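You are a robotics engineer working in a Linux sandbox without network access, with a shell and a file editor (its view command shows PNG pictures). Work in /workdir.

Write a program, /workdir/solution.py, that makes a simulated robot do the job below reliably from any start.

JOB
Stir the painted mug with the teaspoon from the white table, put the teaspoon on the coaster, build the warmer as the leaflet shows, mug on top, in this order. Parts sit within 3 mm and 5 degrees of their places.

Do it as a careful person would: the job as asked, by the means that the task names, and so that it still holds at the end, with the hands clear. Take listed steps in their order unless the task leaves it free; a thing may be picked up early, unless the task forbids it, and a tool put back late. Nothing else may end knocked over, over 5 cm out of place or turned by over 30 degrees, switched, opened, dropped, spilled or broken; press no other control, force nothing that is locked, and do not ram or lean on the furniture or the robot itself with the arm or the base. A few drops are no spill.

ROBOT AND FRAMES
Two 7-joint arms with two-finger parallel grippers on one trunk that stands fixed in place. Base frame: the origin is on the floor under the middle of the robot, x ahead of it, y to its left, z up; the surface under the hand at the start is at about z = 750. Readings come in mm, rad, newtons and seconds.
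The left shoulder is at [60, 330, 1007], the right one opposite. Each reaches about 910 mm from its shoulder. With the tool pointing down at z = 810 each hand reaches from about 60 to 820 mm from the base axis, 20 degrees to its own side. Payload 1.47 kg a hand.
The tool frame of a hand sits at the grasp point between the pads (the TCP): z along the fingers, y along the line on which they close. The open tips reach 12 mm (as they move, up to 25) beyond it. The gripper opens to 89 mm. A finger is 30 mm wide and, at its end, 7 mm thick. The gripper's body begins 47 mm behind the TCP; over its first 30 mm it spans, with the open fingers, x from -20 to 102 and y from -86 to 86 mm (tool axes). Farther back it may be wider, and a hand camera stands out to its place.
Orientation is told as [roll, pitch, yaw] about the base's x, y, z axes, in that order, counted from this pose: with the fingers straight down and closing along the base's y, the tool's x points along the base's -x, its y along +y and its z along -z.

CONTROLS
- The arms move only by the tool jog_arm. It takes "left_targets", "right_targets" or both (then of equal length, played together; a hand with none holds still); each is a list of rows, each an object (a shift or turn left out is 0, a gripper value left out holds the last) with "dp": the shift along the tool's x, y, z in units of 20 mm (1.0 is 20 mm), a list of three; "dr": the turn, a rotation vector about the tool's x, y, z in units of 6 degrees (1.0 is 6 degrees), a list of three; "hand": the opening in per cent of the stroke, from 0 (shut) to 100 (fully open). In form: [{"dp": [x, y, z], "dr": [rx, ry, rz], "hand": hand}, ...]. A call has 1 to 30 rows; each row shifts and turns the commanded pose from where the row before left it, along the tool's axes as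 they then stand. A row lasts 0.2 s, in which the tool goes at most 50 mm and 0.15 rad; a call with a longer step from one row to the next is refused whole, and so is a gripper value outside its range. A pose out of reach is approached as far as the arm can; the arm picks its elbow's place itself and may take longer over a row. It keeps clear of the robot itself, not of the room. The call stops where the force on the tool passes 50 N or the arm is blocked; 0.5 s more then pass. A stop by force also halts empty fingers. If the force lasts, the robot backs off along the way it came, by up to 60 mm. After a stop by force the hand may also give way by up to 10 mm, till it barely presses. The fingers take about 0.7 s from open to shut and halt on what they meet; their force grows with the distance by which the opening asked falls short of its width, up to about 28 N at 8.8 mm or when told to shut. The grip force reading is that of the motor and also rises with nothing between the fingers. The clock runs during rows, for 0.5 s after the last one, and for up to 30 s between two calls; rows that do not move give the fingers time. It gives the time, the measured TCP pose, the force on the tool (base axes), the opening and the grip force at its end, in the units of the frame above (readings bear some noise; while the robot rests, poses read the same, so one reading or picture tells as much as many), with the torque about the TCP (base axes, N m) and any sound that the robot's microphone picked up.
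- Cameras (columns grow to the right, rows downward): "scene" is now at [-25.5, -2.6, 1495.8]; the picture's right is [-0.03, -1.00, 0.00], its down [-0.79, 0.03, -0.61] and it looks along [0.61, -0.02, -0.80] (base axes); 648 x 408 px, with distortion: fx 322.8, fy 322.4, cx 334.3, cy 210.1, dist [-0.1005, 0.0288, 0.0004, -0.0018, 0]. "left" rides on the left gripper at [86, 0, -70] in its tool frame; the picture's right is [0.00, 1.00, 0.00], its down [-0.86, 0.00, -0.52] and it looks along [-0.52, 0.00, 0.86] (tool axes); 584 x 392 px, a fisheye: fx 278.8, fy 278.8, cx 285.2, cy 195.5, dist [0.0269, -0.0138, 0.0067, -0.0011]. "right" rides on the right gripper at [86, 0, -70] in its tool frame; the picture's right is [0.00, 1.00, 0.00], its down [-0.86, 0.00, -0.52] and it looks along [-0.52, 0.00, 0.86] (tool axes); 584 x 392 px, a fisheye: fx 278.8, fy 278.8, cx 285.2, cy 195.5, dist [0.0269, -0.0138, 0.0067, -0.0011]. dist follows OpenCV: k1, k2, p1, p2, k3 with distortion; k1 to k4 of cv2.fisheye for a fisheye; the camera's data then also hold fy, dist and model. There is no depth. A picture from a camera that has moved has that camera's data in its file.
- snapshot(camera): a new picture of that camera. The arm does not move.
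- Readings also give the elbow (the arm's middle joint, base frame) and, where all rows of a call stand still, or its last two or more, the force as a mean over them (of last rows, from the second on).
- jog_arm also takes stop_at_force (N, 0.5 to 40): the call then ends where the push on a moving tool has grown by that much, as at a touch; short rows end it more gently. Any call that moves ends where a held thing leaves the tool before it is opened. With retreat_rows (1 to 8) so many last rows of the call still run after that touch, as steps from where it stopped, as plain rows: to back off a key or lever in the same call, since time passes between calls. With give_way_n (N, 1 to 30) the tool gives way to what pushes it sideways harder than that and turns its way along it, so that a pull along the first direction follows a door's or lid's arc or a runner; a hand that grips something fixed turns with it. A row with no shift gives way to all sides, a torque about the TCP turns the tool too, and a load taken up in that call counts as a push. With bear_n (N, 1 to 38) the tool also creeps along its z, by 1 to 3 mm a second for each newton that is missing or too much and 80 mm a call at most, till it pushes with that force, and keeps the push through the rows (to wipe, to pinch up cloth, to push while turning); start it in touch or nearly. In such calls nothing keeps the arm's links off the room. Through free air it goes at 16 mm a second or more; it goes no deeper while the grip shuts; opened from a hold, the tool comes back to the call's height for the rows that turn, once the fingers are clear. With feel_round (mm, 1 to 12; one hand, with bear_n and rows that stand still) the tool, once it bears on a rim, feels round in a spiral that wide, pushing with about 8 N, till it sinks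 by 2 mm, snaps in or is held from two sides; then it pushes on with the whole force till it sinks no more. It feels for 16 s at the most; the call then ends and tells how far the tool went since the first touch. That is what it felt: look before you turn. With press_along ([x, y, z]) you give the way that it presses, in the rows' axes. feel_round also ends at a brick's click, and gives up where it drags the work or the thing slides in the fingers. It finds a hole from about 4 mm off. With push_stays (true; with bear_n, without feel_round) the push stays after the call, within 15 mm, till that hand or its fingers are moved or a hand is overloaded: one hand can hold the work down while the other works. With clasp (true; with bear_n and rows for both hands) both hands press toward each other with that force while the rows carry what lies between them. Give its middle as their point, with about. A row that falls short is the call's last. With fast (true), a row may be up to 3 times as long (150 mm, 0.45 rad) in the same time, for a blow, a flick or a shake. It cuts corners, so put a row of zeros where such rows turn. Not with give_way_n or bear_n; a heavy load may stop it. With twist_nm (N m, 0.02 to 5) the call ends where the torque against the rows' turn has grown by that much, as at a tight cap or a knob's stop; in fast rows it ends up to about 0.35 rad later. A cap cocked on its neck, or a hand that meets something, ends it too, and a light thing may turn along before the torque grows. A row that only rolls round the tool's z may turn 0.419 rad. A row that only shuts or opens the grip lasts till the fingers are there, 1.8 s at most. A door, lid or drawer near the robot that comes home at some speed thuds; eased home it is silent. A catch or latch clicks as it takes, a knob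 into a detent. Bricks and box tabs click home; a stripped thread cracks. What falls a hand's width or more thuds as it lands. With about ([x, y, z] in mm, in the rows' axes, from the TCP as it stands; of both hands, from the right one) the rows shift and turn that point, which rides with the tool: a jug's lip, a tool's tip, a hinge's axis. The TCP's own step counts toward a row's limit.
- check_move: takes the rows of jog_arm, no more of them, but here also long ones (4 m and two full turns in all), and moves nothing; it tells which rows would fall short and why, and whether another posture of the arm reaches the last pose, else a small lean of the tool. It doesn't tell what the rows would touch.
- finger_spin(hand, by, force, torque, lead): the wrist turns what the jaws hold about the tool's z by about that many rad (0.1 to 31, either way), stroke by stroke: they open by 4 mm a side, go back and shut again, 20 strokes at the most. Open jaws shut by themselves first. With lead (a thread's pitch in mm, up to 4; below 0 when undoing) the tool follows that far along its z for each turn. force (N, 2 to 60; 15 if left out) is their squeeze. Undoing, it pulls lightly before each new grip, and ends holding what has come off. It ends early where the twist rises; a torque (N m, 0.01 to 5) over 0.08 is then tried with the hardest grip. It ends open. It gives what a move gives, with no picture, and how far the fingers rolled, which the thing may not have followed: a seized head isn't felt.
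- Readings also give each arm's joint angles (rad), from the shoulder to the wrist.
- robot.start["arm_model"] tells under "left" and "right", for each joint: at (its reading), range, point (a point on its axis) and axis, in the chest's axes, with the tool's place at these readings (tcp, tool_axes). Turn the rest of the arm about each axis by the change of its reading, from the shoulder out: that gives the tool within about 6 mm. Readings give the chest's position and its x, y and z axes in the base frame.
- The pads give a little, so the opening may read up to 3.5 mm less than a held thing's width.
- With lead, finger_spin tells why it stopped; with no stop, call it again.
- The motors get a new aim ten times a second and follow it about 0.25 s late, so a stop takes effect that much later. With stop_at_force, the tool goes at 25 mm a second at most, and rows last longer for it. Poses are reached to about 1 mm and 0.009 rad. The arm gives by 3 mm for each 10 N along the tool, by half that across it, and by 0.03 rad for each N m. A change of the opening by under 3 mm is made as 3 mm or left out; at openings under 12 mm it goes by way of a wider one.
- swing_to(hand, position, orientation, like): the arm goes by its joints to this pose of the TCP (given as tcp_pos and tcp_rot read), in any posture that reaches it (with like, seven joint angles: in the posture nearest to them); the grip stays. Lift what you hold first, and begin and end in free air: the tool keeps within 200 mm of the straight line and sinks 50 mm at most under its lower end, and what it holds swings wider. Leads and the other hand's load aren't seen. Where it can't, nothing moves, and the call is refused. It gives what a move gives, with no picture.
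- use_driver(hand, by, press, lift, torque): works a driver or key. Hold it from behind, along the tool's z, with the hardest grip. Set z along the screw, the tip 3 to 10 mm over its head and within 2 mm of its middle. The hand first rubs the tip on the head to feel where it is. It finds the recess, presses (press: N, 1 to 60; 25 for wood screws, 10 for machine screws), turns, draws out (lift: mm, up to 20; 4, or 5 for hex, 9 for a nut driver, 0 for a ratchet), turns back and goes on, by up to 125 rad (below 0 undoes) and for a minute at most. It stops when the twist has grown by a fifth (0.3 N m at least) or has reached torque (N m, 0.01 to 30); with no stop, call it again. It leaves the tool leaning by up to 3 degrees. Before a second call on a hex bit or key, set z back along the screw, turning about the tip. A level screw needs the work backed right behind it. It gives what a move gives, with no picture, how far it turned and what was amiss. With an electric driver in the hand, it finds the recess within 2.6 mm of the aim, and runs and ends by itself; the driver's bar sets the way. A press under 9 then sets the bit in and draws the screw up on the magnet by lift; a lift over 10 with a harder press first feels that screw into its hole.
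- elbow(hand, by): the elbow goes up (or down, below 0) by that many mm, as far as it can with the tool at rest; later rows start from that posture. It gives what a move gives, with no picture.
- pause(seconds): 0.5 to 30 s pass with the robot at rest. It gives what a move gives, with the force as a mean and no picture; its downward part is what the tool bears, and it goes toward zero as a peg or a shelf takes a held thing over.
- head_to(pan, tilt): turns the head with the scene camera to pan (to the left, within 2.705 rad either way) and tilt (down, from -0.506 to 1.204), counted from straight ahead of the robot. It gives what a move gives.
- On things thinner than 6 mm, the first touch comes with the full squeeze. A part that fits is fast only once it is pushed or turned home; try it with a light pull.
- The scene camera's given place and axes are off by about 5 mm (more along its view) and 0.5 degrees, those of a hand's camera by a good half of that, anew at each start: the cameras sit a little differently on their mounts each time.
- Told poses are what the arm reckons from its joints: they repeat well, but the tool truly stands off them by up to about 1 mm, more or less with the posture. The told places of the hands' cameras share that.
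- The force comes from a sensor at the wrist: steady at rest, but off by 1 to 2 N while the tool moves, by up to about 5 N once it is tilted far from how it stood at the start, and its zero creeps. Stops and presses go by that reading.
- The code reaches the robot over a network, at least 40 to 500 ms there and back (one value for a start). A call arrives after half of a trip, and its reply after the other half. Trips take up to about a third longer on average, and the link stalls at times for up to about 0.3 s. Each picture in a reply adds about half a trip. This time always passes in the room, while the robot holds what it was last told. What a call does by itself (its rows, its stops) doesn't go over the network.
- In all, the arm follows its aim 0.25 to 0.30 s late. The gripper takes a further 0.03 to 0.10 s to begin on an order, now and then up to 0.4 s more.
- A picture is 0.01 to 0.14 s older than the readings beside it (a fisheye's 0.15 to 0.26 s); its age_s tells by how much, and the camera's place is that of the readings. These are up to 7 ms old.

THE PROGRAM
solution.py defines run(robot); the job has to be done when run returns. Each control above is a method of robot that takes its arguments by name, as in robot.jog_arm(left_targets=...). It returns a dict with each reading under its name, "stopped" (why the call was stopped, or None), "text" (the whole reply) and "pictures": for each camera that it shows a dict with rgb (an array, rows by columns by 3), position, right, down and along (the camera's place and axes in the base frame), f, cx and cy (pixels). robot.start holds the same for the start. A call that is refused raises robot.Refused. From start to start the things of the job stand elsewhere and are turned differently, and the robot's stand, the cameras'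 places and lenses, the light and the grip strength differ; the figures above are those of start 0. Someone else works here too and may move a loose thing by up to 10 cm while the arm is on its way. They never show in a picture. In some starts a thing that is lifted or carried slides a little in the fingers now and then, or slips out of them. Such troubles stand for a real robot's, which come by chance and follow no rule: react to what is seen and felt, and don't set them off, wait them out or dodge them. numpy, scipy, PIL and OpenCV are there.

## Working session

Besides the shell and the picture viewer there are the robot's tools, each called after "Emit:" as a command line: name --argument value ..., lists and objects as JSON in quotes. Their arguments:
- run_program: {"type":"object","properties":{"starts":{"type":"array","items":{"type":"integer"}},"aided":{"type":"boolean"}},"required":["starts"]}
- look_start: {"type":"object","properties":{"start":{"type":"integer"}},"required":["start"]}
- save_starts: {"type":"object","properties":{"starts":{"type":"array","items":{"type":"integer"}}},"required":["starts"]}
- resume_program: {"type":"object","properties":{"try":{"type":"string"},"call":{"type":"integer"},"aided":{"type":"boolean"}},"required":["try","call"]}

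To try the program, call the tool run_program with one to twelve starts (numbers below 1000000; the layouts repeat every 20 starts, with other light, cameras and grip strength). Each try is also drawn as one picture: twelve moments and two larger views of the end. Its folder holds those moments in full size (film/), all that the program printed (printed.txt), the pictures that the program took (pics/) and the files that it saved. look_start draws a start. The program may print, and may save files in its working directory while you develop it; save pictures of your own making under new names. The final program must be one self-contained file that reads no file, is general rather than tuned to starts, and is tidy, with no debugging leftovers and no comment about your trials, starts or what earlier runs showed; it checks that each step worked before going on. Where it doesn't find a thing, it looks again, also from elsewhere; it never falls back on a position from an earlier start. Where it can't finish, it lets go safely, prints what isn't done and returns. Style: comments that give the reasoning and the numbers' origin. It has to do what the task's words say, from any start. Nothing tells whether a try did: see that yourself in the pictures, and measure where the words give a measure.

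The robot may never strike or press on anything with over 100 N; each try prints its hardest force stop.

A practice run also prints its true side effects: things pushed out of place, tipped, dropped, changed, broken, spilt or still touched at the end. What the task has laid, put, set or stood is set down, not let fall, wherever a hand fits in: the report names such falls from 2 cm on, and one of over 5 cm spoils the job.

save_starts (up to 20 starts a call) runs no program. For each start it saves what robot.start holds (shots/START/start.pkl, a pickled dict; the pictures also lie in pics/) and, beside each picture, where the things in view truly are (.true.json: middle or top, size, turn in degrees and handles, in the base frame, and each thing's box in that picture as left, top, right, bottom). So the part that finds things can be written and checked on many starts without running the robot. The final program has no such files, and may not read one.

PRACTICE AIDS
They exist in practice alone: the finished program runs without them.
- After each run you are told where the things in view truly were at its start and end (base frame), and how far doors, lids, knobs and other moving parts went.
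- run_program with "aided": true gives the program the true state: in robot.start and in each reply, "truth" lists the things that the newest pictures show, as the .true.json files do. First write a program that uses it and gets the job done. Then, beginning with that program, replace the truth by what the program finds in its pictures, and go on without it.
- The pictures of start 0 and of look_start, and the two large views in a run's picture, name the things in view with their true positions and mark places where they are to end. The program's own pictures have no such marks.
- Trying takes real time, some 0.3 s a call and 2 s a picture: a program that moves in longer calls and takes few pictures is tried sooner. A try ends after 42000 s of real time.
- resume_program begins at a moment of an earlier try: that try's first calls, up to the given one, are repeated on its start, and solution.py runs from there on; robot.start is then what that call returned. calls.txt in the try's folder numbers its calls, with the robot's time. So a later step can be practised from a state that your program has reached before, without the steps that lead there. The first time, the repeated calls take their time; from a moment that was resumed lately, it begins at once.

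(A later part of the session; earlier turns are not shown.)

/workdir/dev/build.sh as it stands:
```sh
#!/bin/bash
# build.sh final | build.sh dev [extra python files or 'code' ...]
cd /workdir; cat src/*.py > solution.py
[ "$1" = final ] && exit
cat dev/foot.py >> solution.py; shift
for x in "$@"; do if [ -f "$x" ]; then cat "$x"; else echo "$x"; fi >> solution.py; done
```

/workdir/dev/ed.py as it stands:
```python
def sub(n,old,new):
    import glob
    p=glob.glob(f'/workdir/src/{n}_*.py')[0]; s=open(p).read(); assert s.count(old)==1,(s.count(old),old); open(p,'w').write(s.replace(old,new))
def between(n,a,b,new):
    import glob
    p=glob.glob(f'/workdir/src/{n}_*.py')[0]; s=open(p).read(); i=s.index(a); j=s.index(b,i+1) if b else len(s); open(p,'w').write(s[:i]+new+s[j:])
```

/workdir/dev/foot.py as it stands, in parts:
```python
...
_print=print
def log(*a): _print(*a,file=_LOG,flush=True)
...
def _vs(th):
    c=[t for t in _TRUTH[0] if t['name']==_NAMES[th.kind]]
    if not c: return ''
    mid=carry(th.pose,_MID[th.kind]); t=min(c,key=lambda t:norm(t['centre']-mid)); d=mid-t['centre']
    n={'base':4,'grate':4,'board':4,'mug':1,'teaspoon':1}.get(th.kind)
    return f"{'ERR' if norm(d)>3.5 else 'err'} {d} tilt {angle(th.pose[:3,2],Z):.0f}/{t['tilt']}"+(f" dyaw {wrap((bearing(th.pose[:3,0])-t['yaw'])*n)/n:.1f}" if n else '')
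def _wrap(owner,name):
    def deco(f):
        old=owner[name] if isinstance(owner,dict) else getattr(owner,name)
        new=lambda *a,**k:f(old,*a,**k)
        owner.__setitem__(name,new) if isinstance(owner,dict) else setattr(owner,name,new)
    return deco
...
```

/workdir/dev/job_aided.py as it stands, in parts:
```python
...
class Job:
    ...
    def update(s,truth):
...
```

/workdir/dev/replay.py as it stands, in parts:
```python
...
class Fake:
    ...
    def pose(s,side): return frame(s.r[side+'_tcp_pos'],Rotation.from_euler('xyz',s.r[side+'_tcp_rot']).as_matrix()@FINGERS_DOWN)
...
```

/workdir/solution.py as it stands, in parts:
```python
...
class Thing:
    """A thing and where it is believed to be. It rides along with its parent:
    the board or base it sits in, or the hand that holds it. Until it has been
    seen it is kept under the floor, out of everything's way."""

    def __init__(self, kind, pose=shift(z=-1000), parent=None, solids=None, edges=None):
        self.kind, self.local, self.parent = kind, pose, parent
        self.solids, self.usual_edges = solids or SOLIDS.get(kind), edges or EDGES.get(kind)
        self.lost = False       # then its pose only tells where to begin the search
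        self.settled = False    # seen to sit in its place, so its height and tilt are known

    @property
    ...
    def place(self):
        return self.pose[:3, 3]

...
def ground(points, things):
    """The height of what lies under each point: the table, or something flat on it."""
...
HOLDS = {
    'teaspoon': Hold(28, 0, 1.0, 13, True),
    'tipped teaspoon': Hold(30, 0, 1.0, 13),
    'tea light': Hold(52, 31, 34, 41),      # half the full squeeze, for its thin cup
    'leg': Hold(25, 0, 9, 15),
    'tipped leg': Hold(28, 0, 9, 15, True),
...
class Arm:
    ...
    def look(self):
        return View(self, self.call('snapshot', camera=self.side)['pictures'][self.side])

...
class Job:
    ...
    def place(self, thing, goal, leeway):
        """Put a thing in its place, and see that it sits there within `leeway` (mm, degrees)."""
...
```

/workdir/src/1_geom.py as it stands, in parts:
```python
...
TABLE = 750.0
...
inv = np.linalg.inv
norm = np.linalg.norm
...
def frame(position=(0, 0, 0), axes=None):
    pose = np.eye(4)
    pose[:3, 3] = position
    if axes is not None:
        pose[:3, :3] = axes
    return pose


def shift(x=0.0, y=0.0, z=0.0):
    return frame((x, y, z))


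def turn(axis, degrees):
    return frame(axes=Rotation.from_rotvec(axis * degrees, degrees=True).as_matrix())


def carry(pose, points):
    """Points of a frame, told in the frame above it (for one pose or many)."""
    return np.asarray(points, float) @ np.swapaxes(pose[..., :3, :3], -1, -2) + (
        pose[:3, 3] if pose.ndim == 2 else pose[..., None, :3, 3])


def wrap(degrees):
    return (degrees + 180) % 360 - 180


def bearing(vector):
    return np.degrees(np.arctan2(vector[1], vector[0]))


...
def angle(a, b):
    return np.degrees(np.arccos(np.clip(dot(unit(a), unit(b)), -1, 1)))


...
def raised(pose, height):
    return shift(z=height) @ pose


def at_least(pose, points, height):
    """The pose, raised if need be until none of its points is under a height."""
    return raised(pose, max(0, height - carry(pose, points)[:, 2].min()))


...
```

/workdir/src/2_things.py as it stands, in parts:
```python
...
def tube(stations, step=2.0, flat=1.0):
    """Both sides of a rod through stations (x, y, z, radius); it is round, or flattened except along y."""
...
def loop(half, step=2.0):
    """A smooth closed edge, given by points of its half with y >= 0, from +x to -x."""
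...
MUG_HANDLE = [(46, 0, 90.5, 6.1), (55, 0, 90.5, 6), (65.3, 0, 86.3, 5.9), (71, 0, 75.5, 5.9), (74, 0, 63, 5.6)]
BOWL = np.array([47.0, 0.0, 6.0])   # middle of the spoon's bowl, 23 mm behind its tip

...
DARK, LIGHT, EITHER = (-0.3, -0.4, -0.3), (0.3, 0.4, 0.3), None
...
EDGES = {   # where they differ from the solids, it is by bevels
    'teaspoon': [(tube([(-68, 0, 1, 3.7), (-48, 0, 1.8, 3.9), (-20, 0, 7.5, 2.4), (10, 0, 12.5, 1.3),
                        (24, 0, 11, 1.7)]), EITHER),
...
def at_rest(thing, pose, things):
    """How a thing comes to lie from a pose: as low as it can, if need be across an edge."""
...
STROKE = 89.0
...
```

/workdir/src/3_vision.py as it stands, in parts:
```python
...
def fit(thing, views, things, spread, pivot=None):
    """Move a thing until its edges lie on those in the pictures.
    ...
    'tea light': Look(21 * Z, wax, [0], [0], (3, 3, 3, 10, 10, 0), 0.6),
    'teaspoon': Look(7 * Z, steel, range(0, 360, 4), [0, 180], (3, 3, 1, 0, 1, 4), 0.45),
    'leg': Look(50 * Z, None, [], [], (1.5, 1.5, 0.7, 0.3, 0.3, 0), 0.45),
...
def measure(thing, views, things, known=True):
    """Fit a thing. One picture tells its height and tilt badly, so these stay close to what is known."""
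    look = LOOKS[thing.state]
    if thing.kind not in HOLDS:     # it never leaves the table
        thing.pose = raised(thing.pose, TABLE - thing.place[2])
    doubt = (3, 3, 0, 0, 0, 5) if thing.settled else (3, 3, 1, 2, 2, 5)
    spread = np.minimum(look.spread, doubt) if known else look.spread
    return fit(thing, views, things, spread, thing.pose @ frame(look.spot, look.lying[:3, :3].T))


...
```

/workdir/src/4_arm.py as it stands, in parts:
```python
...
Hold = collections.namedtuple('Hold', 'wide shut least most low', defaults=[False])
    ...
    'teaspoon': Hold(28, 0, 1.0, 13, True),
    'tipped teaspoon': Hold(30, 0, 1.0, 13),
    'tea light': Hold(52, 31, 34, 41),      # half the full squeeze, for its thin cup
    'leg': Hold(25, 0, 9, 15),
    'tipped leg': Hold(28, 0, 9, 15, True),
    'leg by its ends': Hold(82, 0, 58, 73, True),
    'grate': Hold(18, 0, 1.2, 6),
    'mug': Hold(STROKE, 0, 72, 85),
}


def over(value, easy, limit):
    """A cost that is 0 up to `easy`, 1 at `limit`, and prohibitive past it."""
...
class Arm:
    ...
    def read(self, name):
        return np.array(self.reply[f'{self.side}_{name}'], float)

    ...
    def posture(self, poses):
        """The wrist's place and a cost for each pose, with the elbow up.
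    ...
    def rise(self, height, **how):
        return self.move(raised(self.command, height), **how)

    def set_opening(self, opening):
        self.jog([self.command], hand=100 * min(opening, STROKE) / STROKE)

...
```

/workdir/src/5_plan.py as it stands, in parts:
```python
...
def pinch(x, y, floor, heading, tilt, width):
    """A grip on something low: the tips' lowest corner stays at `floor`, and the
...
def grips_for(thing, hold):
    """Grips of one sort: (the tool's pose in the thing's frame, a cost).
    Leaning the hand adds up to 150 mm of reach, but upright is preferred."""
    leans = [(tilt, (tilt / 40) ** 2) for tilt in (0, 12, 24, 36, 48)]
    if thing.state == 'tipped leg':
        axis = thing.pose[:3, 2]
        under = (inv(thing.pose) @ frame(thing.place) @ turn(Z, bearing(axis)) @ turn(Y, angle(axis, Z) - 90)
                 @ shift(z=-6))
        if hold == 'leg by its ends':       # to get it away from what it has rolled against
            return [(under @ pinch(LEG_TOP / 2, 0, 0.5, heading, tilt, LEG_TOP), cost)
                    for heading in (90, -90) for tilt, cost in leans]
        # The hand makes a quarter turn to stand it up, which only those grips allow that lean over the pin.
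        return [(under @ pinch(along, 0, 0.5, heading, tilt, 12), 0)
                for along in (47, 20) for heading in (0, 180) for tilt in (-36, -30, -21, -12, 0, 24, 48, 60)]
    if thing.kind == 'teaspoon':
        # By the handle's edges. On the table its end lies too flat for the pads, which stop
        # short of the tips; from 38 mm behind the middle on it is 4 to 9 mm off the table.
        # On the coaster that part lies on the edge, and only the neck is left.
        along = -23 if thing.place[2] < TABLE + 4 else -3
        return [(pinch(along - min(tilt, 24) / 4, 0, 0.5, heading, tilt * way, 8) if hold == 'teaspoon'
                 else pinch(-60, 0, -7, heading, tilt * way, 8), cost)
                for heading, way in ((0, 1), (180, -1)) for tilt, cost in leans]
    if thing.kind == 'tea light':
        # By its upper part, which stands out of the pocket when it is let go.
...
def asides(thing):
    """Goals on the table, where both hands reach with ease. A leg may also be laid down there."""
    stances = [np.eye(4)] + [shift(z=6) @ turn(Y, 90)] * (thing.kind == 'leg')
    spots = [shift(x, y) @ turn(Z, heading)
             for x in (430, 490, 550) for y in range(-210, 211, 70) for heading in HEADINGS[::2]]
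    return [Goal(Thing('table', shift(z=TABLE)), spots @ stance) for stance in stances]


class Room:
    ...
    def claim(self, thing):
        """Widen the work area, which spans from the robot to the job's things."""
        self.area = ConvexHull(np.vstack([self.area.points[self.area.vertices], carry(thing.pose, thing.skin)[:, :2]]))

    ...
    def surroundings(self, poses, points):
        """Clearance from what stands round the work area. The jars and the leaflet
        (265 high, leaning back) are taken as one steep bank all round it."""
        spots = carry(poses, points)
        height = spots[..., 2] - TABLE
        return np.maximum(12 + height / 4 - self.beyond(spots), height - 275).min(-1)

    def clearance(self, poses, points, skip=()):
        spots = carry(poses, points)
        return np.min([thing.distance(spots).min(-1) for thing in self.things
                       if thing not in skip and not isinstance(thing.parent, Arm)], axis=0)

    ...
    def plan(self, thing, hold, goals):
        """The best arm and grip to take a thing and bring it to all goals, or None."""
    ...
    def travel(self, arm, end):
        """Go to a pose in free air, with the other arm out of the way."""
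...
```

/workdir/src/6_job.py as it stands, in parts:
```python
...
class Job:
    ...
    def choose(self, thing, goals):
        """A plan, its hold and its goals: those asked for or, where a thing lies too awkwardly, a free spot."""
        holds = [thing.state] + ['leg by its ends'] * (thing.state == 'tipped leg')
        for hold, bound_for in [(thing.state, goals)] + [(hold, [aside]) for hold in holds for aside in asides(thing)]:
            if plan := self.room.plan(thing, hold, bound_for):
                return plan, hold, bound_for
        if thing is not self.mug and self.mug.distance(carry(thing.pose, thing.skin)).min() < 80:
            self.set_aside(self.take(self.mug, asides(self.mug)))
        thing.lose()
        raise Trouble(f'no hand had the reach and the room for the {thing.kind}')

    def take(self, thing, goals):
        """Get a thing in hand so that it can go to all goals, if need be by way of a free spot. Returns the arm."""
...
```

View /tmp/a.png

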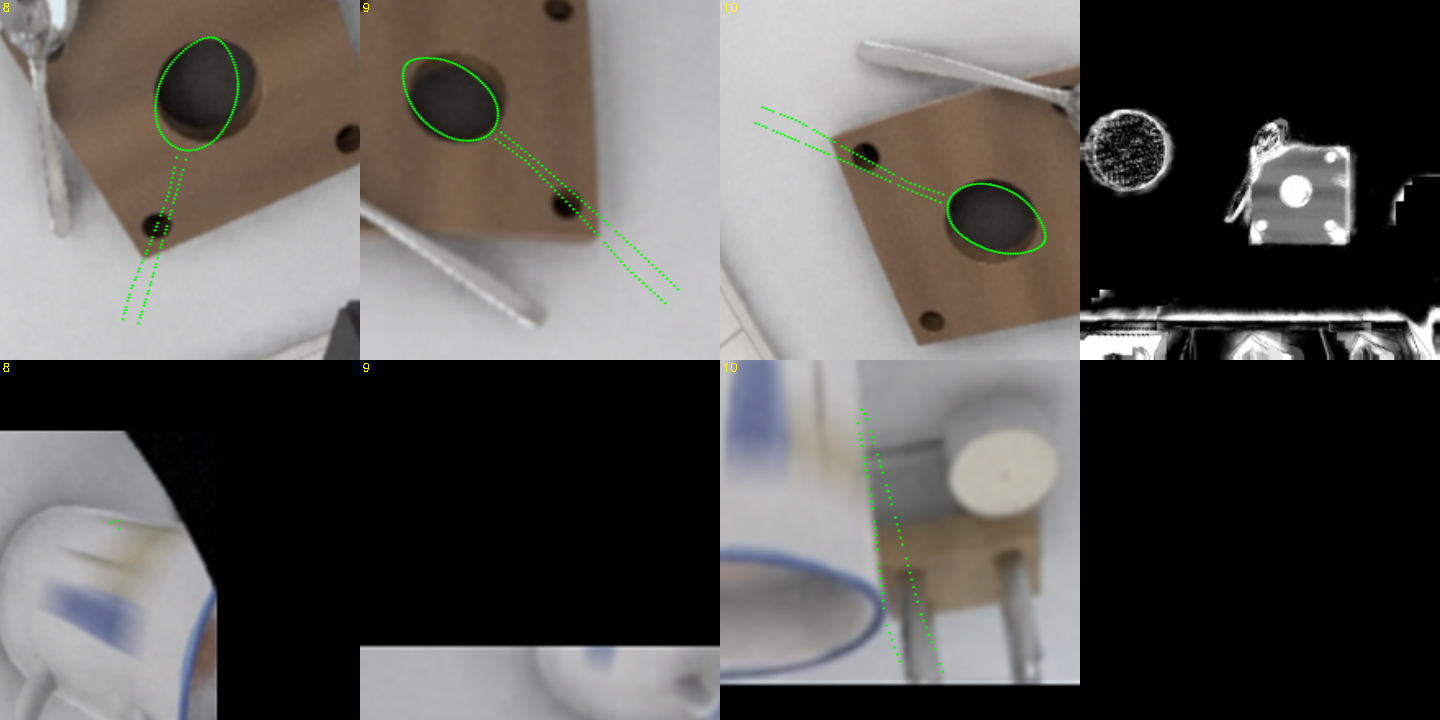

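```bash
cd /workdir
python3 - <<'E'
exec(open('dev/ed.py').read())
sub(2,"BOWL = np.array(","SPOON_HANDLE = np.array([(-68, 0, 1, 3.7), (-48, 0, 1.8, 3.9), (-20, 0, 7.5, 2.4), (10, 0, 12.5, 1.3),\n                         (24, 0, 11, 1.7)])\nBOWL = np.array(")
between(2,"    'teaspoon': [(tube(","                 (loop(","    'teaspoon': [(tube(SPOON_HANDLE), EITHER),\n")
sub(4,"    'tipped teaspoon': Hold(30, 0, 1.0, 13),\n","    'tipped teaspoon': Hold(30, 0, 1.0, 13),\n    'teaspoon where it is free': Hold(18, 0, 1.0, 13, True),\n    'teaspoon by its bowl': Hold(40, 0, 18, 32, True),\n")
sub(4,"""    'mug': Hold(STROKE, 0, 72, 85),
}
""","""    'mug': Hold(STROKE, 0, 72, 85),
}
# These serve only to get a thing away from what it has fallen against.
MAKESHIFTS = {'teaspoon': ['teaspoon where it is free', 'teaspoon by its bowl'], 'tipped leg': ['leg by its ends']}
""")
sub(5,"        if hold == 'leg by its ends':       # to get it away from what it has rolled against\n","        if hold == 'leg by its ends':\n")
sub(5,"    if thing.kind == 'teaspoon':\n","""    if hold in MAKESHIFTS['teaspoon']:
        # The tips go 6 mm under the bowl's rim, or under the handle where the pads end.
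        spots = [(BOWL[0], 4)] if hold == 'teaspoon by its bowl' else [
            (along, np.interp(along + 13, *SPOON_HANDLE.T[::2]) - 6) for along in range(-72, 10, 8)]
        return [(pinch(along, 0, floor, heading, tilt, 8), cost + abs(along + 23) / 30) for along, floor in spots
                if carry(thing.pose, (along, 0, floor))[2] > TABLE - 2 for heading in (0, 180) for tilt, cost in leans]
    if thing.kind == 'teaspoon':
""")
sub(6,"holds = [thing.state] + ['leg by its ends'] * (thing.state == 'tipped leg')","holds = [thing.state] + MAKESHIFTS.get(thing.state, [])")
E
cat > dev/spoondrops.py <<'E'
# practice only (aided): drop the spoon at awkward places again and again; the truth steps in where the search fails
_SP=[None]; _RNG=[]; _K=[0]
@_wrap(Arm,'look')
def _(old,s):
    v=old(s); _SP[0]=next((t for t in _TRUTH[0] if t['name']=='teaspoon'),_SP[0]); _SHOTS[-1].update(case=_K[0],lost=_J[0].spoon.lost); return v
@_wrap(Job,'find')
def _(old,s,th,views,corners=None):
    area=s.room.area; ok=old(s,th,views,corners); t=_SP[0]
    if th is s.spoon and t and (not ok or norm(carry(th.pose,(0,0,7))-t['centre'])>12 or th.state==th.kind and abs(wrap(bearing(th.pose[:3,0])-t['yaw']))>30):
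        log('WRONG',t['centre'],t['yaw'],t['tilt']); s.room.area=area; R=[]
        for a in range(0,360,45):
            th.pose=frame(t['centre'])@turn(Z,t['yaw'])@turn(carry(turn(Z,a),Y),t['tilt'])@shift(z=-7); R.append((measure(th,views,s.things),th.pose))
        sc,th.pose=max(R,key=lambda r:r[0]); th.lost=False; log('TRUTHFIT %.2f'%sc,_vs(th)); s.room.claim(th); return True
    return ok
@_wrap(Job,'pick_up')
def _(old,s,arm,th,hold,grip,views): old(s,arm,th,hold,grip,views); log('HELD',hold,arm.width)
def _drop(s):
    arm=s.take(s.spoon,[s.dip,s.lay]); rng=_RNG[0]; log('RECOVERED',_K[0])
    for _ in range(200):
        on,r=[(s.base,60),(s.base,75),(s.base,40),(s.base,70),(s.coaster,50),(s.mug,75),(s.mug,90),(s.board,90),(s.light,50)][rng.integers(9)]
        p=on.place+carry(turn(Z,rng.uniform(0,360)),r*X)
        P=shift(p[0],p[1],TABLE)@turn(Z,rng.uniform(0,360))@turn(Y,rng.uniform(-10,20)); tool=at_least(P@inv(s.spoon.local),arm.bulk,TABLE+25)
        T=np.array([raised(tool,h) for h in range(0,25,5)]); ok=s.room.clearance(T,arm.bulk)>18
        if ok.any() and s.room.surroundings(T[ok][:1],arm.bulk)[0]>0 and arm.posture(T[ok][:1])[1][0]<2: break
    s.room.travel(arm,T[ok][0]); a=arm.load; arm.load=None; arm.set_opening(20); arm.rise(15); arm.load=a; _K[0]+=1; _SP[0]=None; log('INJECT',_K[0],on.kind)
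    with contextlib.suppress(Trouble): arm.set_opening(0)
def _steps(s):
    _RNG[:]=[np.random.default_rng(int(s.arms[0].lens['rgb'].sum()))]
    yield s.look_round
    for _ in range(8): yield lambda:_drop(s)
    yield lambda:(s.take(s.spoon,[s.dip,s.lay]),log('RECOVERED',_K[0]))
Job.steps=_steps
def print(*a): log('PRINT',*a)
E
cat > /tmp/t2.py <<'E'
J=_J[0]; V=VIEWS[8:11]; th=J.spoon
th.pose=at_rest(th,shift(623,-71,750)@turn(Z,152),J.things); _print('rest',th.place,angle(th.pose[:3,2],Z),th.pose[:3,0]*100)
for i in range(2): _print(measure(th,V,J.things,False),th.place,carry(th.pose,(0,0,7)),angle(th.pose[:3,2],Z))
for i in range(2): _print(fit(th,V,J.things,(3,3,5,3,5,4)),th.place,carry(th.pose,(0,0,7)),angle(th.pose[:3,2],Z),th.pose[:3,2]*100)
for h in ['teaspoon']+MAKESHIFTS['teaspoon']:
    r=J.room.plan(th,h,asides(th)); _print(h,r and (r[0].side,r[1][:3,3],r[1][:3,2]))
E
THEN=/tmp/t2.py timeout 550 python3 dev/replay.py 023_start151 11 8
```

```text
the fingers missed the teaspoon; trying again
rest [623.  -71.  767.4] 0.0036237034220402906 [-88.3  46.9   0. ]
0.6266434082070637 [622.3 -72.3 767.6] [622.4 -72.3 774.6] 0.49701070957254445
0.6279342297791477 [622.3 -72.2 767.7] [622.4 -72.3 774.7] 1.0789271417253308
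0.739374964755266 [621.3 -70.3 761.5] [622.1 -71.  768.4] 8.44704662752753 [11.3 -9.4 98.9]
0.741728479973216 [621.2 -70.1 761.2] [622.  -70.9 768.1] 9.108834290117807 [ 11.3 -11.1  98.7]
teaspoon None
teaspoon where it is free ('right', array([-0.1,  0. , 33.8]), array([-0.2,  0. , -1. ]))
teaspoon by its bowl ('right', array([46.9,  0. , 31.6]), array([-0.2,  0. , -1. ]))
```

```bash
cd /workdir && python3 - <<'E'
exec(open('dev/ed.py').read())
sub(3,"[0, 180], (3, 3, 1, 0, 1, 4), 0.45)","[0, 180], (3, 3, 4, 3, 4, 4), 0.45)")
between(3,"    if thing.kind not in HOLDS:     # it never leaves","    return fit(thing, views, things, spread, thing.pose @ frame(look.spot",
"""    doubt = (3, 3, 0, 0, 0, 5) if thing.settled else (3, 3, 1, 2, 2, 5) if known else look.spread
    bare_table = ground(carry(thing.pose, thing.skin), things).max() == TABLE
    if thing.kind not in HOLDS or thing.state == 'teaspoon' and bare_table:     # it can only lie flat
        thing.pose, doubt = shift(*thing.place[:2], TABLE) @ turn(Z, bearing(thing.pose[:3, 0])), (3, 3, 1, 0, 1, 5)
    spread = np.minimum(look.spread, doubt)
""")
E
sed -n '/^def measure/,/^def locate/p' src/3_vision.py; timeout 300 python3 dev/replay.py 023_start151 8; grep -v '^   \.' /tmp/log.txt | grep teaspoon | cut -c1-150; dev/build.sh dev dev/spoondrops.py; python3 -c "import solution"
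```

```text
def measure(thing, views, things, known=True):
    """Fit a thing. One picture tells its height and tilt badly, so these stay close to what is known."""
    look = LOOKS[thing.state]
    doubt = (3, 3, 0, 0, 0, 5) if thing.settled else (3, 3, 1, 2, 2, 5) if known else look.spread
    bare_table = ground(carry(thing.pose, thing.skin), things).max() == TABLE
    if thing.kind not in HOLDS or thing.state == 'teaspoon' and bare_table:     # it can only lie flat
        thing.pose, doubt = shift(*thing.place[:2], TABLE) @ turn(Z, bearing(thing.pose[:3, 0])), (3, 3, 1, 0, 1, 5)
    spread = np.minimum(look.spread, doubt)
    return fit(thing, views, things, spread, thing.pose @ frame(look.spot, look.lying[:3, :3].T))


def locate(thing, views, things, guesses=()):
the fingers missed the teaspoon; trying again
LOC teaspoon 6 views 8 guesses first 0.23 best 0.69 share 1.00 [ 640.8 -103.9  752.4] moved 1868.8 178.1  0.9s
LOC teaspoon 6 views 0 guesses first 0.70 best 0.70 share 1.00 [ 640.1 -105.5  750.1] moved 3.0 0.2  0.1s
PLAN teaspoon mug right 182 0 0.1s
LOC teaspoon 1 views 8 guesses first 0.68 best 0.69 share 1.00 [ 638.8 -106.6  750.3] moved 1.7 1.2  0.2s
LOC teaspoon 1 views 0 guesses first 0.62 best 0.62 share 1.00 [ 638.7 -106.2  750.1] moved 0.5 0.6  0.0s
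PRINT the fingers missed the teaspoon; trying again
```

```bash
cd /workdir && python3 - <<'E'
exec(open('dev/ed.py').read())
sub(2,"seen it is kept under the floor, out of everything's way.","seen it is kept far behind the robot, out of sight and out of the way.")
sub(2,"pose=shift(z=-1000)","pose=shift(x=-5000)")
E
timeout 300 python3 dev/replay.py 023_start151 7; grep -v '^   \.' /tmp/log.txt | grep LOC | cut -c1-150 | head -7; dev/build.sh dev dev/spoondrops.py; cd /tmp && python3 -c "exec(open('/workdir/solution.py').read())"
```

```text
LOC mug 6 views 24 guesses first 0.00 best 0.70 share 0.15 [670.3 152.9 751.6] moved 5722.0 71.7  4.2s
LOC base 6 views 4 guesses first 0.00 best 0.87 share 1.00 [646.1 -12.6 752.2] moved 5696.0 0.1  0.9s
LOC coaster 6 views 1 guesses first 0.00 best 0.89 share 1.00 [ 595.4 -224.8  751.7] moved 5650.2 0.0  0.1s
LOC board 6 views 8 guesses first 0.00 best 0.78 share 0.00 [680.9 306.4 751.4] moved 5738.5 0.2  1.0s
LOC tea light 6 views 1 guesses first 0.00 best 0.91 share 0.00 [591.5 243.5 759.4] moved 5648.1 21.5  0.1s
LOC teaspoon 6 views 8 guesses first 0.00 best 0.69 share 1.00 [ 640.8 -103.9  752.4] moved 5691.7 178.1  1.1s
LOC mug 6 views 0 guesses first 0.76 best 0.76 share 0.12 [670.2 152.6 749.7] moved 0.5 0.3  0.2s
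```

Emit:
run_program --starts '[163,164,165,166,167,168,169,171]' --aided true

```text
start 163: the program ran to its end; ended at 453 s after 252 calls; force stops 0; side effects: none; picture: runs/024_start163/film.png
truly, at the start (base frame, mm): teaspoon middle [612.0, -210.0, 757.0], turned 1.0 degrees; painted mug middle [661.0, 44.0, 801.0], turned -3.0 degrees; coaster middle [638.0, -351.0, 753.0], turned 78.0 degrees; warmer base middle [668.0, -97.0, 759.0], turned -74.0 degrees; warmer leg middle [570.0, 241.0, 793.0], turned -96.0 degrees; warmer leg middle [610.0, 236.0, 793.0], turned -96.0 degrees; warmer leg middle [566.0, 205.0, 793.0], turned -96.0 degrees; warmer leg middle [606.0, 201.0, 793.0], turned -96.0 degrees; tea light middle [584.0, 161.0, 769.0], turned -96.0 degrees; warmer grate middle [698.0, 185.0, 775.0], turned -96.0 degrees
truly, at the end (base frame, mm): teaspoon middle [554.0, 139.0, 757.0], turned 125.0 degrees; painted mug middle [661.0, 44.0, 801.0], turned -3.0 degrees; coaster middle [638.0, -351.0, 753.0], turned 78.0 degrees; warmer base middle [668.0, -97.0, 759.0], turned -74.0 degrees; warmer leg middle [570.0, 241.0, 793.0], turned -96.0 degrees; warmer leg middle [610.0, 236.0, 793.0], turned -96.0 degrees; warmer leg middle [566.0, 205.0, 793.0], turned -96.0 degrees; warmer leg middle [606.0, 201.0, 793.0], turned -96.0 degrees; tea light middle [584.0, 161.0, 769.0], turned -96.0 degrees; warmer grate middle [698.0, 185.0, 775.0], turned -96.0 degrees; kitchen scale tare button middle [622.0, 490.0, 769.0], slid to -0.0 (shut 0.0, open 2.0)
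truly, parts that move: kitchen scale tare button slides from 0 (shut) to 2 (open) mm: -0 at the start, -0 to -0 on the way, -0 at the end

start 164: the program ran to its end; ended at 749 s after 434 calls; force stops 0; side effects: teaspoon was let fall 5 cm into its place; picture: runs/024_start164/film.png
truly, at the start (base frame, mm): teaspoon middle [478.0, -332.0, 757.0], turned -46.0 degrees; painted mug middle [467.0, -100.0, 801.0], turned -107.0 degrees; coaster middle [585.0, -475.0, 753.0], turned -77.0 degrees; warmer base middle [639.0, -176.0, 759.0], turned -68.0 degrees; warmer leg middle [542.0, 147.0, 793.0], turned -90.0 degrees; warmer leg middle [582.0, 147.0, 793.0], turned -90.0 degrees; warmer leg middle [542.0, 111.0, 793.0], turned -90.0 degrees; warmer leg middle [582.0, 111.0, 793.0], turned -90.0 degrees; tea light middle [564.0, 69.0, 769.0], turned -90.0 degrees; warmer grate middle [675.0, 105.0, 775.0], turned -90.0 degrees; warmer board middle [630.0, 105.0, 762.0], turned -90.0 degrees
truly, at the end (base frame, mm): teaspoon middle [624.0, -221.0, 768.0], turned 71.0 degrees; painted mug middle [467.0, -100.0, 801.0], turned -107.0 degrees; coaster middle [585.0, -475.0, 753.0], turned -77.0 degrees; warmer base middle [641.0, -176.0, 759.0], turned -69.0 degrees; warmer leg middle [542.0, 147.0, 793.0], turned -90.0 degrees; warmer leg middle [582.0, 147.0, 793.0], turned -90.0 degrees; warmer leg middle [542.0, 111.0, 793.0], turned -90.0 degrees; warmer leg middle [582.0, 111.0, 793.0], turned -90.0 degrees; tea light middle [564.0, 69.0, 769.0], turned -90.0 degrees; warmer grate middle [675.0, 105.0, 775.0], turned -90.0 degrees; napkin middle [661.0, -627.0, 752.0], its own corners [[589.0, -541.0, 751.0], [586.0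, -553.0, 752.0], [594.0, -550.0, 753.0], [596.0, -550.0, 755.0]], 27% lying open; kitchen scale tare button middle [572.0, 390.0, 769.0], slid to -0.0 (shut 0.0, open 2.0)
truly, parts that move: kitchen scale tare button slides from 0 (shut) to 2 (open) mm: -0 at the start, -0 to -0 on the way, -0 at the end; syrup bottle flip lid turns from 0 (shut) to 150 (open) degrees: -0 at the start, -0 to -0 on the way, -0 at the end

start 165: the program ran to its end; ended at 1374 s after 626 calls; force stops 1, the hardest at 50 N; side effects: none; picture: runs/024_start165/film.png
truly, at the start (base frame, mm): teaspoon middle [687.0, -380.0, 757.0], turned 15.0 degrees; painted mug middle [689.0, -70.0, 801.0], turned -70.0 degrees; coaster middle [526.0, -376.0, 753.0], turned 33.0 degrees; warmer base middle [621.0, -225.0, 759.0], turned 87.0 degrees; warmer leg middle [592.0, 147.0, 793.0], turned -90.0 degrees; warmer leg middle [632.0, 147.0, 793.0], turned -90.0 degrees; warmer leg middle [592.0, 111.0, 793.0], turned -90.0 degrees; warmer leg middle [632.0, 111.0, 793.0], turned -90.0 degrees; tea light middle [578.0, 38.0, 767.0], turned -156.0 degrees; warmer grate middle [725.0, 105.0, 775.0], turned -90.0 degrees; warmer board middle [680.0, 105.0, 762.0], turned -90.0 degrees; lid middle [785.0, 225.0, 849.0], turned -75.0 degrees; carob jar middle [785.0, 225.0, 801.0], turned -75.0 degrees
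truly, at the end (base frame, mm): teaspoon middle [428.0, 1.0, 757.0], turned 120.0 degrees; painted mug middle [421.0, -225.0, 801.0], turned -120.0 degrees; coaster middle [528.0, -380.0, 753.0], turned 29.0 degrees; warmer base middle [621.0, -228.0, 759.0], turned 89.0 degrees; warmer leg middle [592.0, 147.0, 793.0], turned -90.0 degrees; warmer leg middle [632.0, 147.0, 793.0], turned -90.0 degrees; warmer leg middle [592.0, 111.0, 793.0], turned -90.0 degrees; warmer leg middle [632.0, 111.0, 793.0], turned -90.0 degrees; tea light middle [578.0, 38.0, 767.0], turned -156.0 degrees; warmer grate middle [725.0, 105.0, 775.0], turned -90.0 degrees; napkin middle [711.0, -627.0, 752.0], its own corners [[639.0, -541.0, 751.0], [636.0, -553.0, 752.0], [644.0, -550.0, 753.0], [646.0, -550.0, 755.0]], 27% lying open
truly, parts that move: kitchen scale tare button slides from 0 (shut) to 2 (open) mm: -0 at the start, -0 to -0 on the way, -0 at the end; syrup bottle flip lid turns from 0 (shut) to 150 (open) degrees: -0 at the start, -0 to -0 on the way, -0 at the end

start 166: the program ran to its end; ended at 641 s after 356 calls; force stops 0; side effects: none; picture: runs/024_start166/film.png
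truly, at the start (base frame, mm): teaspoon middle [435.0, -123.0, 757.0], turned -103.0 degrees; painted mug middle [595.0, -19.0, 801.0], turned 133.0 degrees; coaster middle [517.0, -376.0, 753.0], turned -129.0 degrees; warmer base middle [564.0, -181.0, 759.0], turned -92.0 degrees; warmer leg middle [492.0, 197.0, 793.0], turned -90.0 degrees; warmer leg middle [532.0, 197.0, 793.0], turned -90.0 degrees; warmer leg middle [492.0, 161.0, 793.0], turned -90.0 degrees; warmer leg middle [532.0, 161.0, 793.0], turned -90.0 degrees; tea light middle [494.0, 122.0, 769.0], turned 93.0 degrees; warmer grate middle [625.0, 155.0, 775.0], turned -90.0 degrees; warmer board middle [580.0, 155.0, 762.0], turned -90.0 degrees; lid middle [685.0, 275.0, 849.0], turned -75.0 degrees
truly, at the end (base frame, mm): teaspoon middle [431.0, -210.0, 757.0], turned 90.0 degrees; painted mug middle [449.0, 1.0, 801.0], turned 0.0 degrees; coaster middle [517.0, -377.0, 753.0], turned -129.0 degrees; warmer base middle [572.0, -179.0, 759.0], turned -93.0 degrees; warmer leg middle [492.0, 197.0, 793.0], turned -90.0 degrees; warmer leg middle [532.0, 197.0, 793.0], turned -90.0 degrees; warmer leg middle [492.0, 161.0, 793.0], turned -90.0 degrees; warmer leg middle [532.0, 161.0, 793.0], turned -90.0 degrees; tea light middle [494.0, 122.0, 769.0], turned 93.0 degrees; warmer grate middle [625.0, 155.0, 775.0], turned -90.0 degrees; kitchen scale tare button middle [522.0, 440.0, 769.0], slid to -0.0 (shut 0.0, open 2.0); napkin middle [611.0, -577.0, 752.0], its own corners [[539.0, -491.0, 751.0], [536.0, -503.0, 752.0], [544.0, -500.0, 753.0], [546.0, -500.0, 755.0]], 27% lying open; kitchen scale middle [605.0, 500.0, 759.0], turned -87.0 degrees
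truly, parts that move: kitchen scale tare button slides from 0 (shut) to 2 (open) mm: -0 at the start, -0 to -0 on the way, -0 at the end; syrup bottle flip lid turns from 0 (shut) to 150 (open) degrees: -0 at the start, -0 to -0 on the way, -0 at the end

start 167: the program ran to its end; ended at 679 s after 376 calls; force stops 0; side effects: none; picture: runs/024_start167/film.png
truly, at the start (base frame, mm): teaspoon middle [428.0, -227.0, 757.0], turned 62.0 degrees; painted mug middle [595.0, -20.0, 801.0], turned 149.0 degrees; coaster middle [628.0, -381.0, 753.0], turned -41.0 degrees; warmer base middle [651.0, -210.0, 759.0], turned -156.0 degrees; warmer leg middle [542.0, 197.0, 793.0], turned -90.0 degrees; warmer leg middle [582.0, 197.0, 793.0], turned -90.0 degrees; warmer leg middle [542.0, 161.0, 793.0], turned -90.0 degrees; warmer leg middle [582.0, 161.0, 793.0], turned -90.0 degrees; tea light middle [531.0, 87.0, 767.0], turned -91.0 degrees; warmer grate middle [675.0, 155.0, 775.0], turned -90.0 degrees
truly, at the end (base frame, mm): teaspoon middle [428.0, 1.0, 757.0], turned 121.0 degrees; painted mug middle [595.0, -20.0, 801.0], turned 149.0 degrees; coaster middle [628.0, -381.0, 753.0], turned -41.0 degrees; warmer base middle [654.0, -210.0, 759.0], turned -157.0 degrees; warmer leg middle [542.0, 197.0, 793.0], turned -90.0 degrees; warmer leg middle [582.0, 197.0, 793.0], turned -90.0 degrees; warmer leg middle [542.0, 161.0, 793.0], turned -90.0 degrees; warmer leg middle [582.0, 161.0, 793.0], turned -90.0 degrees; tea light middle [531.0, 87.0, 767.0], turned -91.0 degrees; warmer grate middle [675.0, 155.0, 775.0], turned -90.0 degrees; kitchen scale tare button middle [572.0, 440.0, 769.0], slid to -0.0 (shut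 0.0, open 2.0); napkin middle [661.0, -577.0, 752.0], its own corners [[589.0, -491.0, 751.0], [586.0, -503.0, 752.0], [594.0, -500.0, 753.0], [596.0, -500.0, 755.0]], 27% lying open; kitchen scale middle [655.0, 500.0, 759.0], turned -87.0 degrees
truly, parts that move: kitchen scale tare button slides from 0 (shut) to 2 (open) mm: -0 at the start, -0 to -0 on the way, -0 at the end; syrup bottle flip lid turns from 0 (shut) to 150 (open) degrees: -0 at the start, -0 to -0 on the way, -0 at the end

start 168: the program ran to its end; ended at 816 s after 367 calls; force stops 0; side effects: teaspoon was let fall 5 cm into its place; picture: runs/024_start168/film.png
truly, at the start (base frame, mm): teaspoon middle [378.0, -43.0, 757.0], turned 53.0 degrees; painted mug middle [632.0, 148.0, 801.0], turned -40.0 degrees; coaster middle [575.0, -235.0, 753.0], turned 53.0 degrees; warmer base middle [599.0, -38.0, 759.0], turned -89.0 degrees; warmer leg middle [542.0, 347.0, 793.0], turned -90.0 degrees; warmer leg middle [582.0, 347.0, 793.0], turned -90.0 degrees; warmer leg middle [542.0, 311.0, 793.0], turned -90.0 degrees; warmer leg middle [582.0, 311.0, 793.0], turned -90.0 degrees; tea light middle [537.0, 261.0, 769.0], turned -101.0 degrees; warmer grate middle [675.0, 305.0, 775.0], turned -90.0 degrees; warmer board middle [630.0, 305.0, 762.0], turned -90.0 degrees
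truly, at the end (base frame, mm): teaspoon middle [602.0, -104.0, 757.0], turned -3.0 degrees; painted mug middle [632.0, 148.0, 801.0], turned -40.0 degrees; coaster middle [575.0, -235.0, 753.0], turned 53.0 degrees; warmer base middle [600.0, -37.0, 759.0], turned -88.0 degrees; warmer leg middle [542.0, 347.0, 793.0], turned -90.0 degrees; warmer leg middle [582.0, 347.0, 793.0], turned -90.0 degrees; warmer leg middle [542.0, 311.0, 793.0], turned -90.0 degrees; warmer leg middle [582.0, 311.0, 793.0], turned -90.0 degrees; tea light middle [537.0, 261.0, 769.0], turned -101.0 degrees; warmer grate middle [675.0, 305.0, 775.0], turned -90.0 degrees; kitchen scale tare button middle [572.0, 590.0, 769.0], slid to -0.0 (shut 0.0, open 2.0); kitchen scale middle [655.0, 650.0, 759.0], turned -87.0 degrees
truly, parts that move: kitchen scale tare button slides from 0 (shut) to 2 (open) mm: -0 at the start, -0 to -0 on the way, -0 at the end; syrup bottle flip lid turns from 0 (shut) to 150 (open) degrees: -0 at the start, -0 to -0 on the way, -0 at the end

start 169: the program ran to its end; ended at 1054 s after 570 calls; force stops 1, the hardest at 50 N; side effects: none; picture: runs/024_start169/film.png
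truly, at the start (base frame, mm): teaspoon middle [403.0, -201.0, 757.0], turned 103.0 degrees; painted mug middle [568.0, -61.0, 801.0], turned 164.0 degrees; coaster middle [578.0, -456.0, 753.0], turned 78.0 degrees; warmer base middle [562.0, -254.0, 759.0], turned 37.0 degrees; warmer leg middle [492.0, 147.0, 793.0], turned -90.0 degrees; warmer leg middle [532.0, 147.0, 793.0], turned -90.0 degrees; warmer leg middle [492.0, 111.0, 793.0], turned -90.0 degrees; warmer leg middle [532.0, 111.0, 793.0], turned -90.0 degrees; tea light middle [514.0, 69.0, 769.0], turned -90.0 degrees; warmer grate middle [625.0, 105.0, 775.0], turned -90.0 degrees
truly, at the end (base frame, mm): teaspoon middle [430.0, -71.0, 757.0], turned -62.0 degrees; painted mug middle [568.0, -61.0, 801.0], turned 164.0 degrees; coaster middle [578.0, -456.0, 753.0], turned 78.0 degrees; warmer base middle [566.0, -250.0, 759.0], turned 34.0 degrees; warmer leg middle [492.0, 147.0, 793.0], turned -90.0 degrees; warmer leg middle [532.0, 147.0, 793.0], turned -90.0 degrees; warmer leg middle [492.0, 111.0, 793.0], turned -90.0 degrees; warmer leg middle [532.0, 111.0, 793.0], turned -90.0 degrees; tea light middle [514.0, 69.0, 769.0], turned -90.0 degrees; warmer grate middle [626.0, 107.0, 775.0], turned -89.0 degrees; napkin middle [611.0, -627.0, 752.0], its own corners [[539.0, -541.0, 751.0], [536.0, -553.0, 752.0], [544.0, -550.0, 753.0], [546.0, -550.0, 755.0]], 27% lying open; kitchen scale tare button middle [522.0, 390.0, 769.0], slid to -0.0 (shut 0.0, open 2.0); kitchen scale middle [605.0, 450.0, 759.0], turned -87.0 degrees
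truly, parts that move: kitchen scale tare button slides from 0 (shut) to 2 (open) mm: -0 at the start, -0 to -0 on the way, -0 at the end; syrup bottle flip lid turns from 0 (shut) to 150 (open) degrees: -0 at the start, -0 to -0 on the way, -0 at the end

start 171: the program ran to its end; ended at 524 s after 223 calls; force stops 0; side effects: none; picture: runs/024_start171/film.png
truly, at the start (base frame, mm): teaspoon middle [640.0, -106.0, 757.0], turned -179.0 degrees; painted mug middle [675.0, 134.0, 801.0], turned -72.0 degrees; coaster middle [594.0, -228.0, 753.0], turned 162.0 degrees; warmer base middle [645.0, -15.0, 759.0], turned -90.0 degrees; warmer leg middle [592.0, 347.0, 793.0], turned -90.0 degrees; warmer leg middle [632.0, 347.0, 793.0], turned -90.0 degrees; warmer leg middle [592.0, 311.0, 793.0], turned -90.0 degrees; warmer leg middle [632.0, 311.0, 793.0], turned -90.0 degrees; tea light middle [591.0, 239.0, 767.0], turned -13.0 degrees; warmer grate middle [725.0, 305.0, 775.0], turned -90.0 degrees
truly, at the end (base frame, mm): teaspoon middle [673.0, -38.0, 777.0], turned 42.0 degrees; painted mug middle [446.0, -131.0, 801.0], turned 30.0 degrees; coaster middle [594.0, -228.0, 753.0], turned 162.0 degrees; warmer base middle [645.0, -15.0, 759.0], turned -90.0 degrees; warmer leg middle [592.0, 347.0, 793.0], turned -90.0 degrees; warmer leg middle [632.0, 347.0, 793.0], turned -90.0 degrees; warmer leg middle [592.0, 311.0, 793.0], turned -90.0 degrees; warmer leg middle [632.0, 311.0, 793.0], turned -90.0 degrees; tea light middle [591.0, 239.0, 767.0], turned -13.0 degrees; warmer grate middle [725.0, 305.0, 775.0], turned -90.0 degrees; kitchen scale tare button middle [622.0, 590.0, 769.0], slid to -0.0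 (shut 0.0, open 2.0); kitchen scale middle [705.0, 650.0, 759.0], turned -87.0 degrees
truly, parts that move: kitchen scale tare button slides from 0 (shut) to 2 (open) mm: -0 at the start, -0 to -0 on the way, -0 at the end; syrup bottle flip lid turns from 0 (shut) to 150 (open) degrees: -0 at the start, -0 to -0 on the way, -0 at the end
```

```bash
cd /workdir && cat old/src_023/*.py > solution.py && cat > dev/D <<'E'
#!/usr/bin/env python3
# one line per practice drop: D RUN
import sys,glob,re
for d in sorted(glob.glob(f'/workdir/runs/{sys.argv[1]}_start*')):
    out=d[-3:]+':'
    for l in open(d+'/log.txt'):
        w=l.split()
        if l.startswith('INJECT'): out+=f'\n  {w[1]} {w[2]}:'
        elif l.startswith('WRONG'): out+=' W'
        elif l.startswith('TRUTHFIT'): out+=w[1][1:]+'/t'+re.search(r'tilt \d+/(\d+)',l)[1] if 'tilt' in l else ''
        elif l.startswith('PLAN') and w[-1]!='None': out+=' <'+('mug' if w[1]=='mug' else 'free' if 'free' in w else 'bowl' if 'bowl' in w else 'tip' if 'tipped' in w else 'aside' if 'table' in w else 'n')+'>'
        elif l.startswith('HELD'): out+=' held'+w[-1]
        elif l.startswith('PRINT'): out+=' !'+next((k for k in('Stopped','missed','met','slipped','moved','room','no way','stopped','nowhere','no grip','short') if k in l),l[6:30])
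        elif l.startswith('RECOVERED'): out+=' OK'
        elif l.startswith('Traceback'): out+=' CRASH'
    print(out)
E
chmod +x dev/D; dev/D 024
```

```text
163: <n> held8.1 OK
  1 tea: <n> !missed <n> !met <n> !missed <n> !missed <n> !met <n> !missed <n> !missed <free> !Stopped
164: <n> held8.1 OK
  1 base: <n> held6.7 OK
  2 board: <free> held6.7 <n> held8.1 OK
  3 base: W.74/t12 <free> held8.1 <n> held8.1 OK
  4 base: <n> !missed <n> !missed <n> !missed <n> !missed <n> !missed <n> held6.7 OK !slipped <n> !missed <n> !Stopped
165: <n> !moved <n> <n> held7.6 OK
  1 base: <n> held6.8 OK
  2 base: <free> !slipped <free> !stopped <free> !room <free> held8.6 <n> held7.9 OK
  3 base: W.68/t11 <free> !missed <n> !missed <mug> held80.6 !room <n> held6.8 OK
  4 base: <n> held7.2 OK
  5 base: <n> held3.2 OK
  6 mug: W.66/t13 <n> !missed <n> held7.9 OK
  7 coaster: <n> held6.5 OK
  8 base: <n> !missed W.66/t12 <free> held9.4 <n> <n> held7.9 OK
166: <n> held8.1 OK
  1 coaster: <n> held7.1 OK
  2 base: <n> held6.9 OK
  3 base: <n> held8.1 OK
  4 base: <n> held6.9 OK
  5 base: <n> held6.9 OK
  6 tea: <n> held8.1 OK
  7 base: <mug> held80.0 !room <free> held9.2 <n> <n> held8.1 OK
  8 board: W.71/t15 <n> held7.1 OK
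167: <n> held8.4 OK
  1 base: <n> held7.6 OK
  2 base: <n> held6.8 OK
  3 base: <n> held6.5 OK
  4 base: W.76/t23 <free> held6.1 <n> held8.0 OK
  5 base: W.67/t12 <free> held9.1 <n> held6.8 OK
  6 tea: <n> held7.2 OK
  7 base: <n> held6.8 OK
  8 coaster: <n> held6.8 OK
168: <n> !moved <n> <n> held8.1 OK
  1 base: <n> held6.8 OK
  2 mug: <n> !missed <n> held8.1 OK
  3 base: <n> held6.8 OK
  4 base: W.73/t18 <free> !met !room !room <free> !met <free> !met W.72/t18 !room W.72/t18 !room <free> !Stopped
169: <n> held8.1 OK
  1 base: <free> held9.3 <n> <n> held8.1 OK
  2 base: <n> held7.2 OK
  3 board: W.69/t6 <free> held6.3 <n> held8.1 OK
  4 base: <n> !slipped <free> held5.7 <n> held6.9 OK
  5 base: <free> held7.5 <n> <n> held8.1 OK
  6 base: <free> held9.3 <n> <n> held8.1 OK
  7 base: <n> !missed <free> held7.5 <n> held8.1 OK
  8 base: <n> !missed <n> held6.9 OK
171: <n> !moved <n> W.65/t13 <free> held7.8 <n> held8.1 OK
  1 coaster: <n> !moved <n> <n> held8.7 OK
  2 base: W.58/t173 <mug> held80.0 !room W.60/t173 !room !room !room !room W.65/t173 !room !room !Stopped
```

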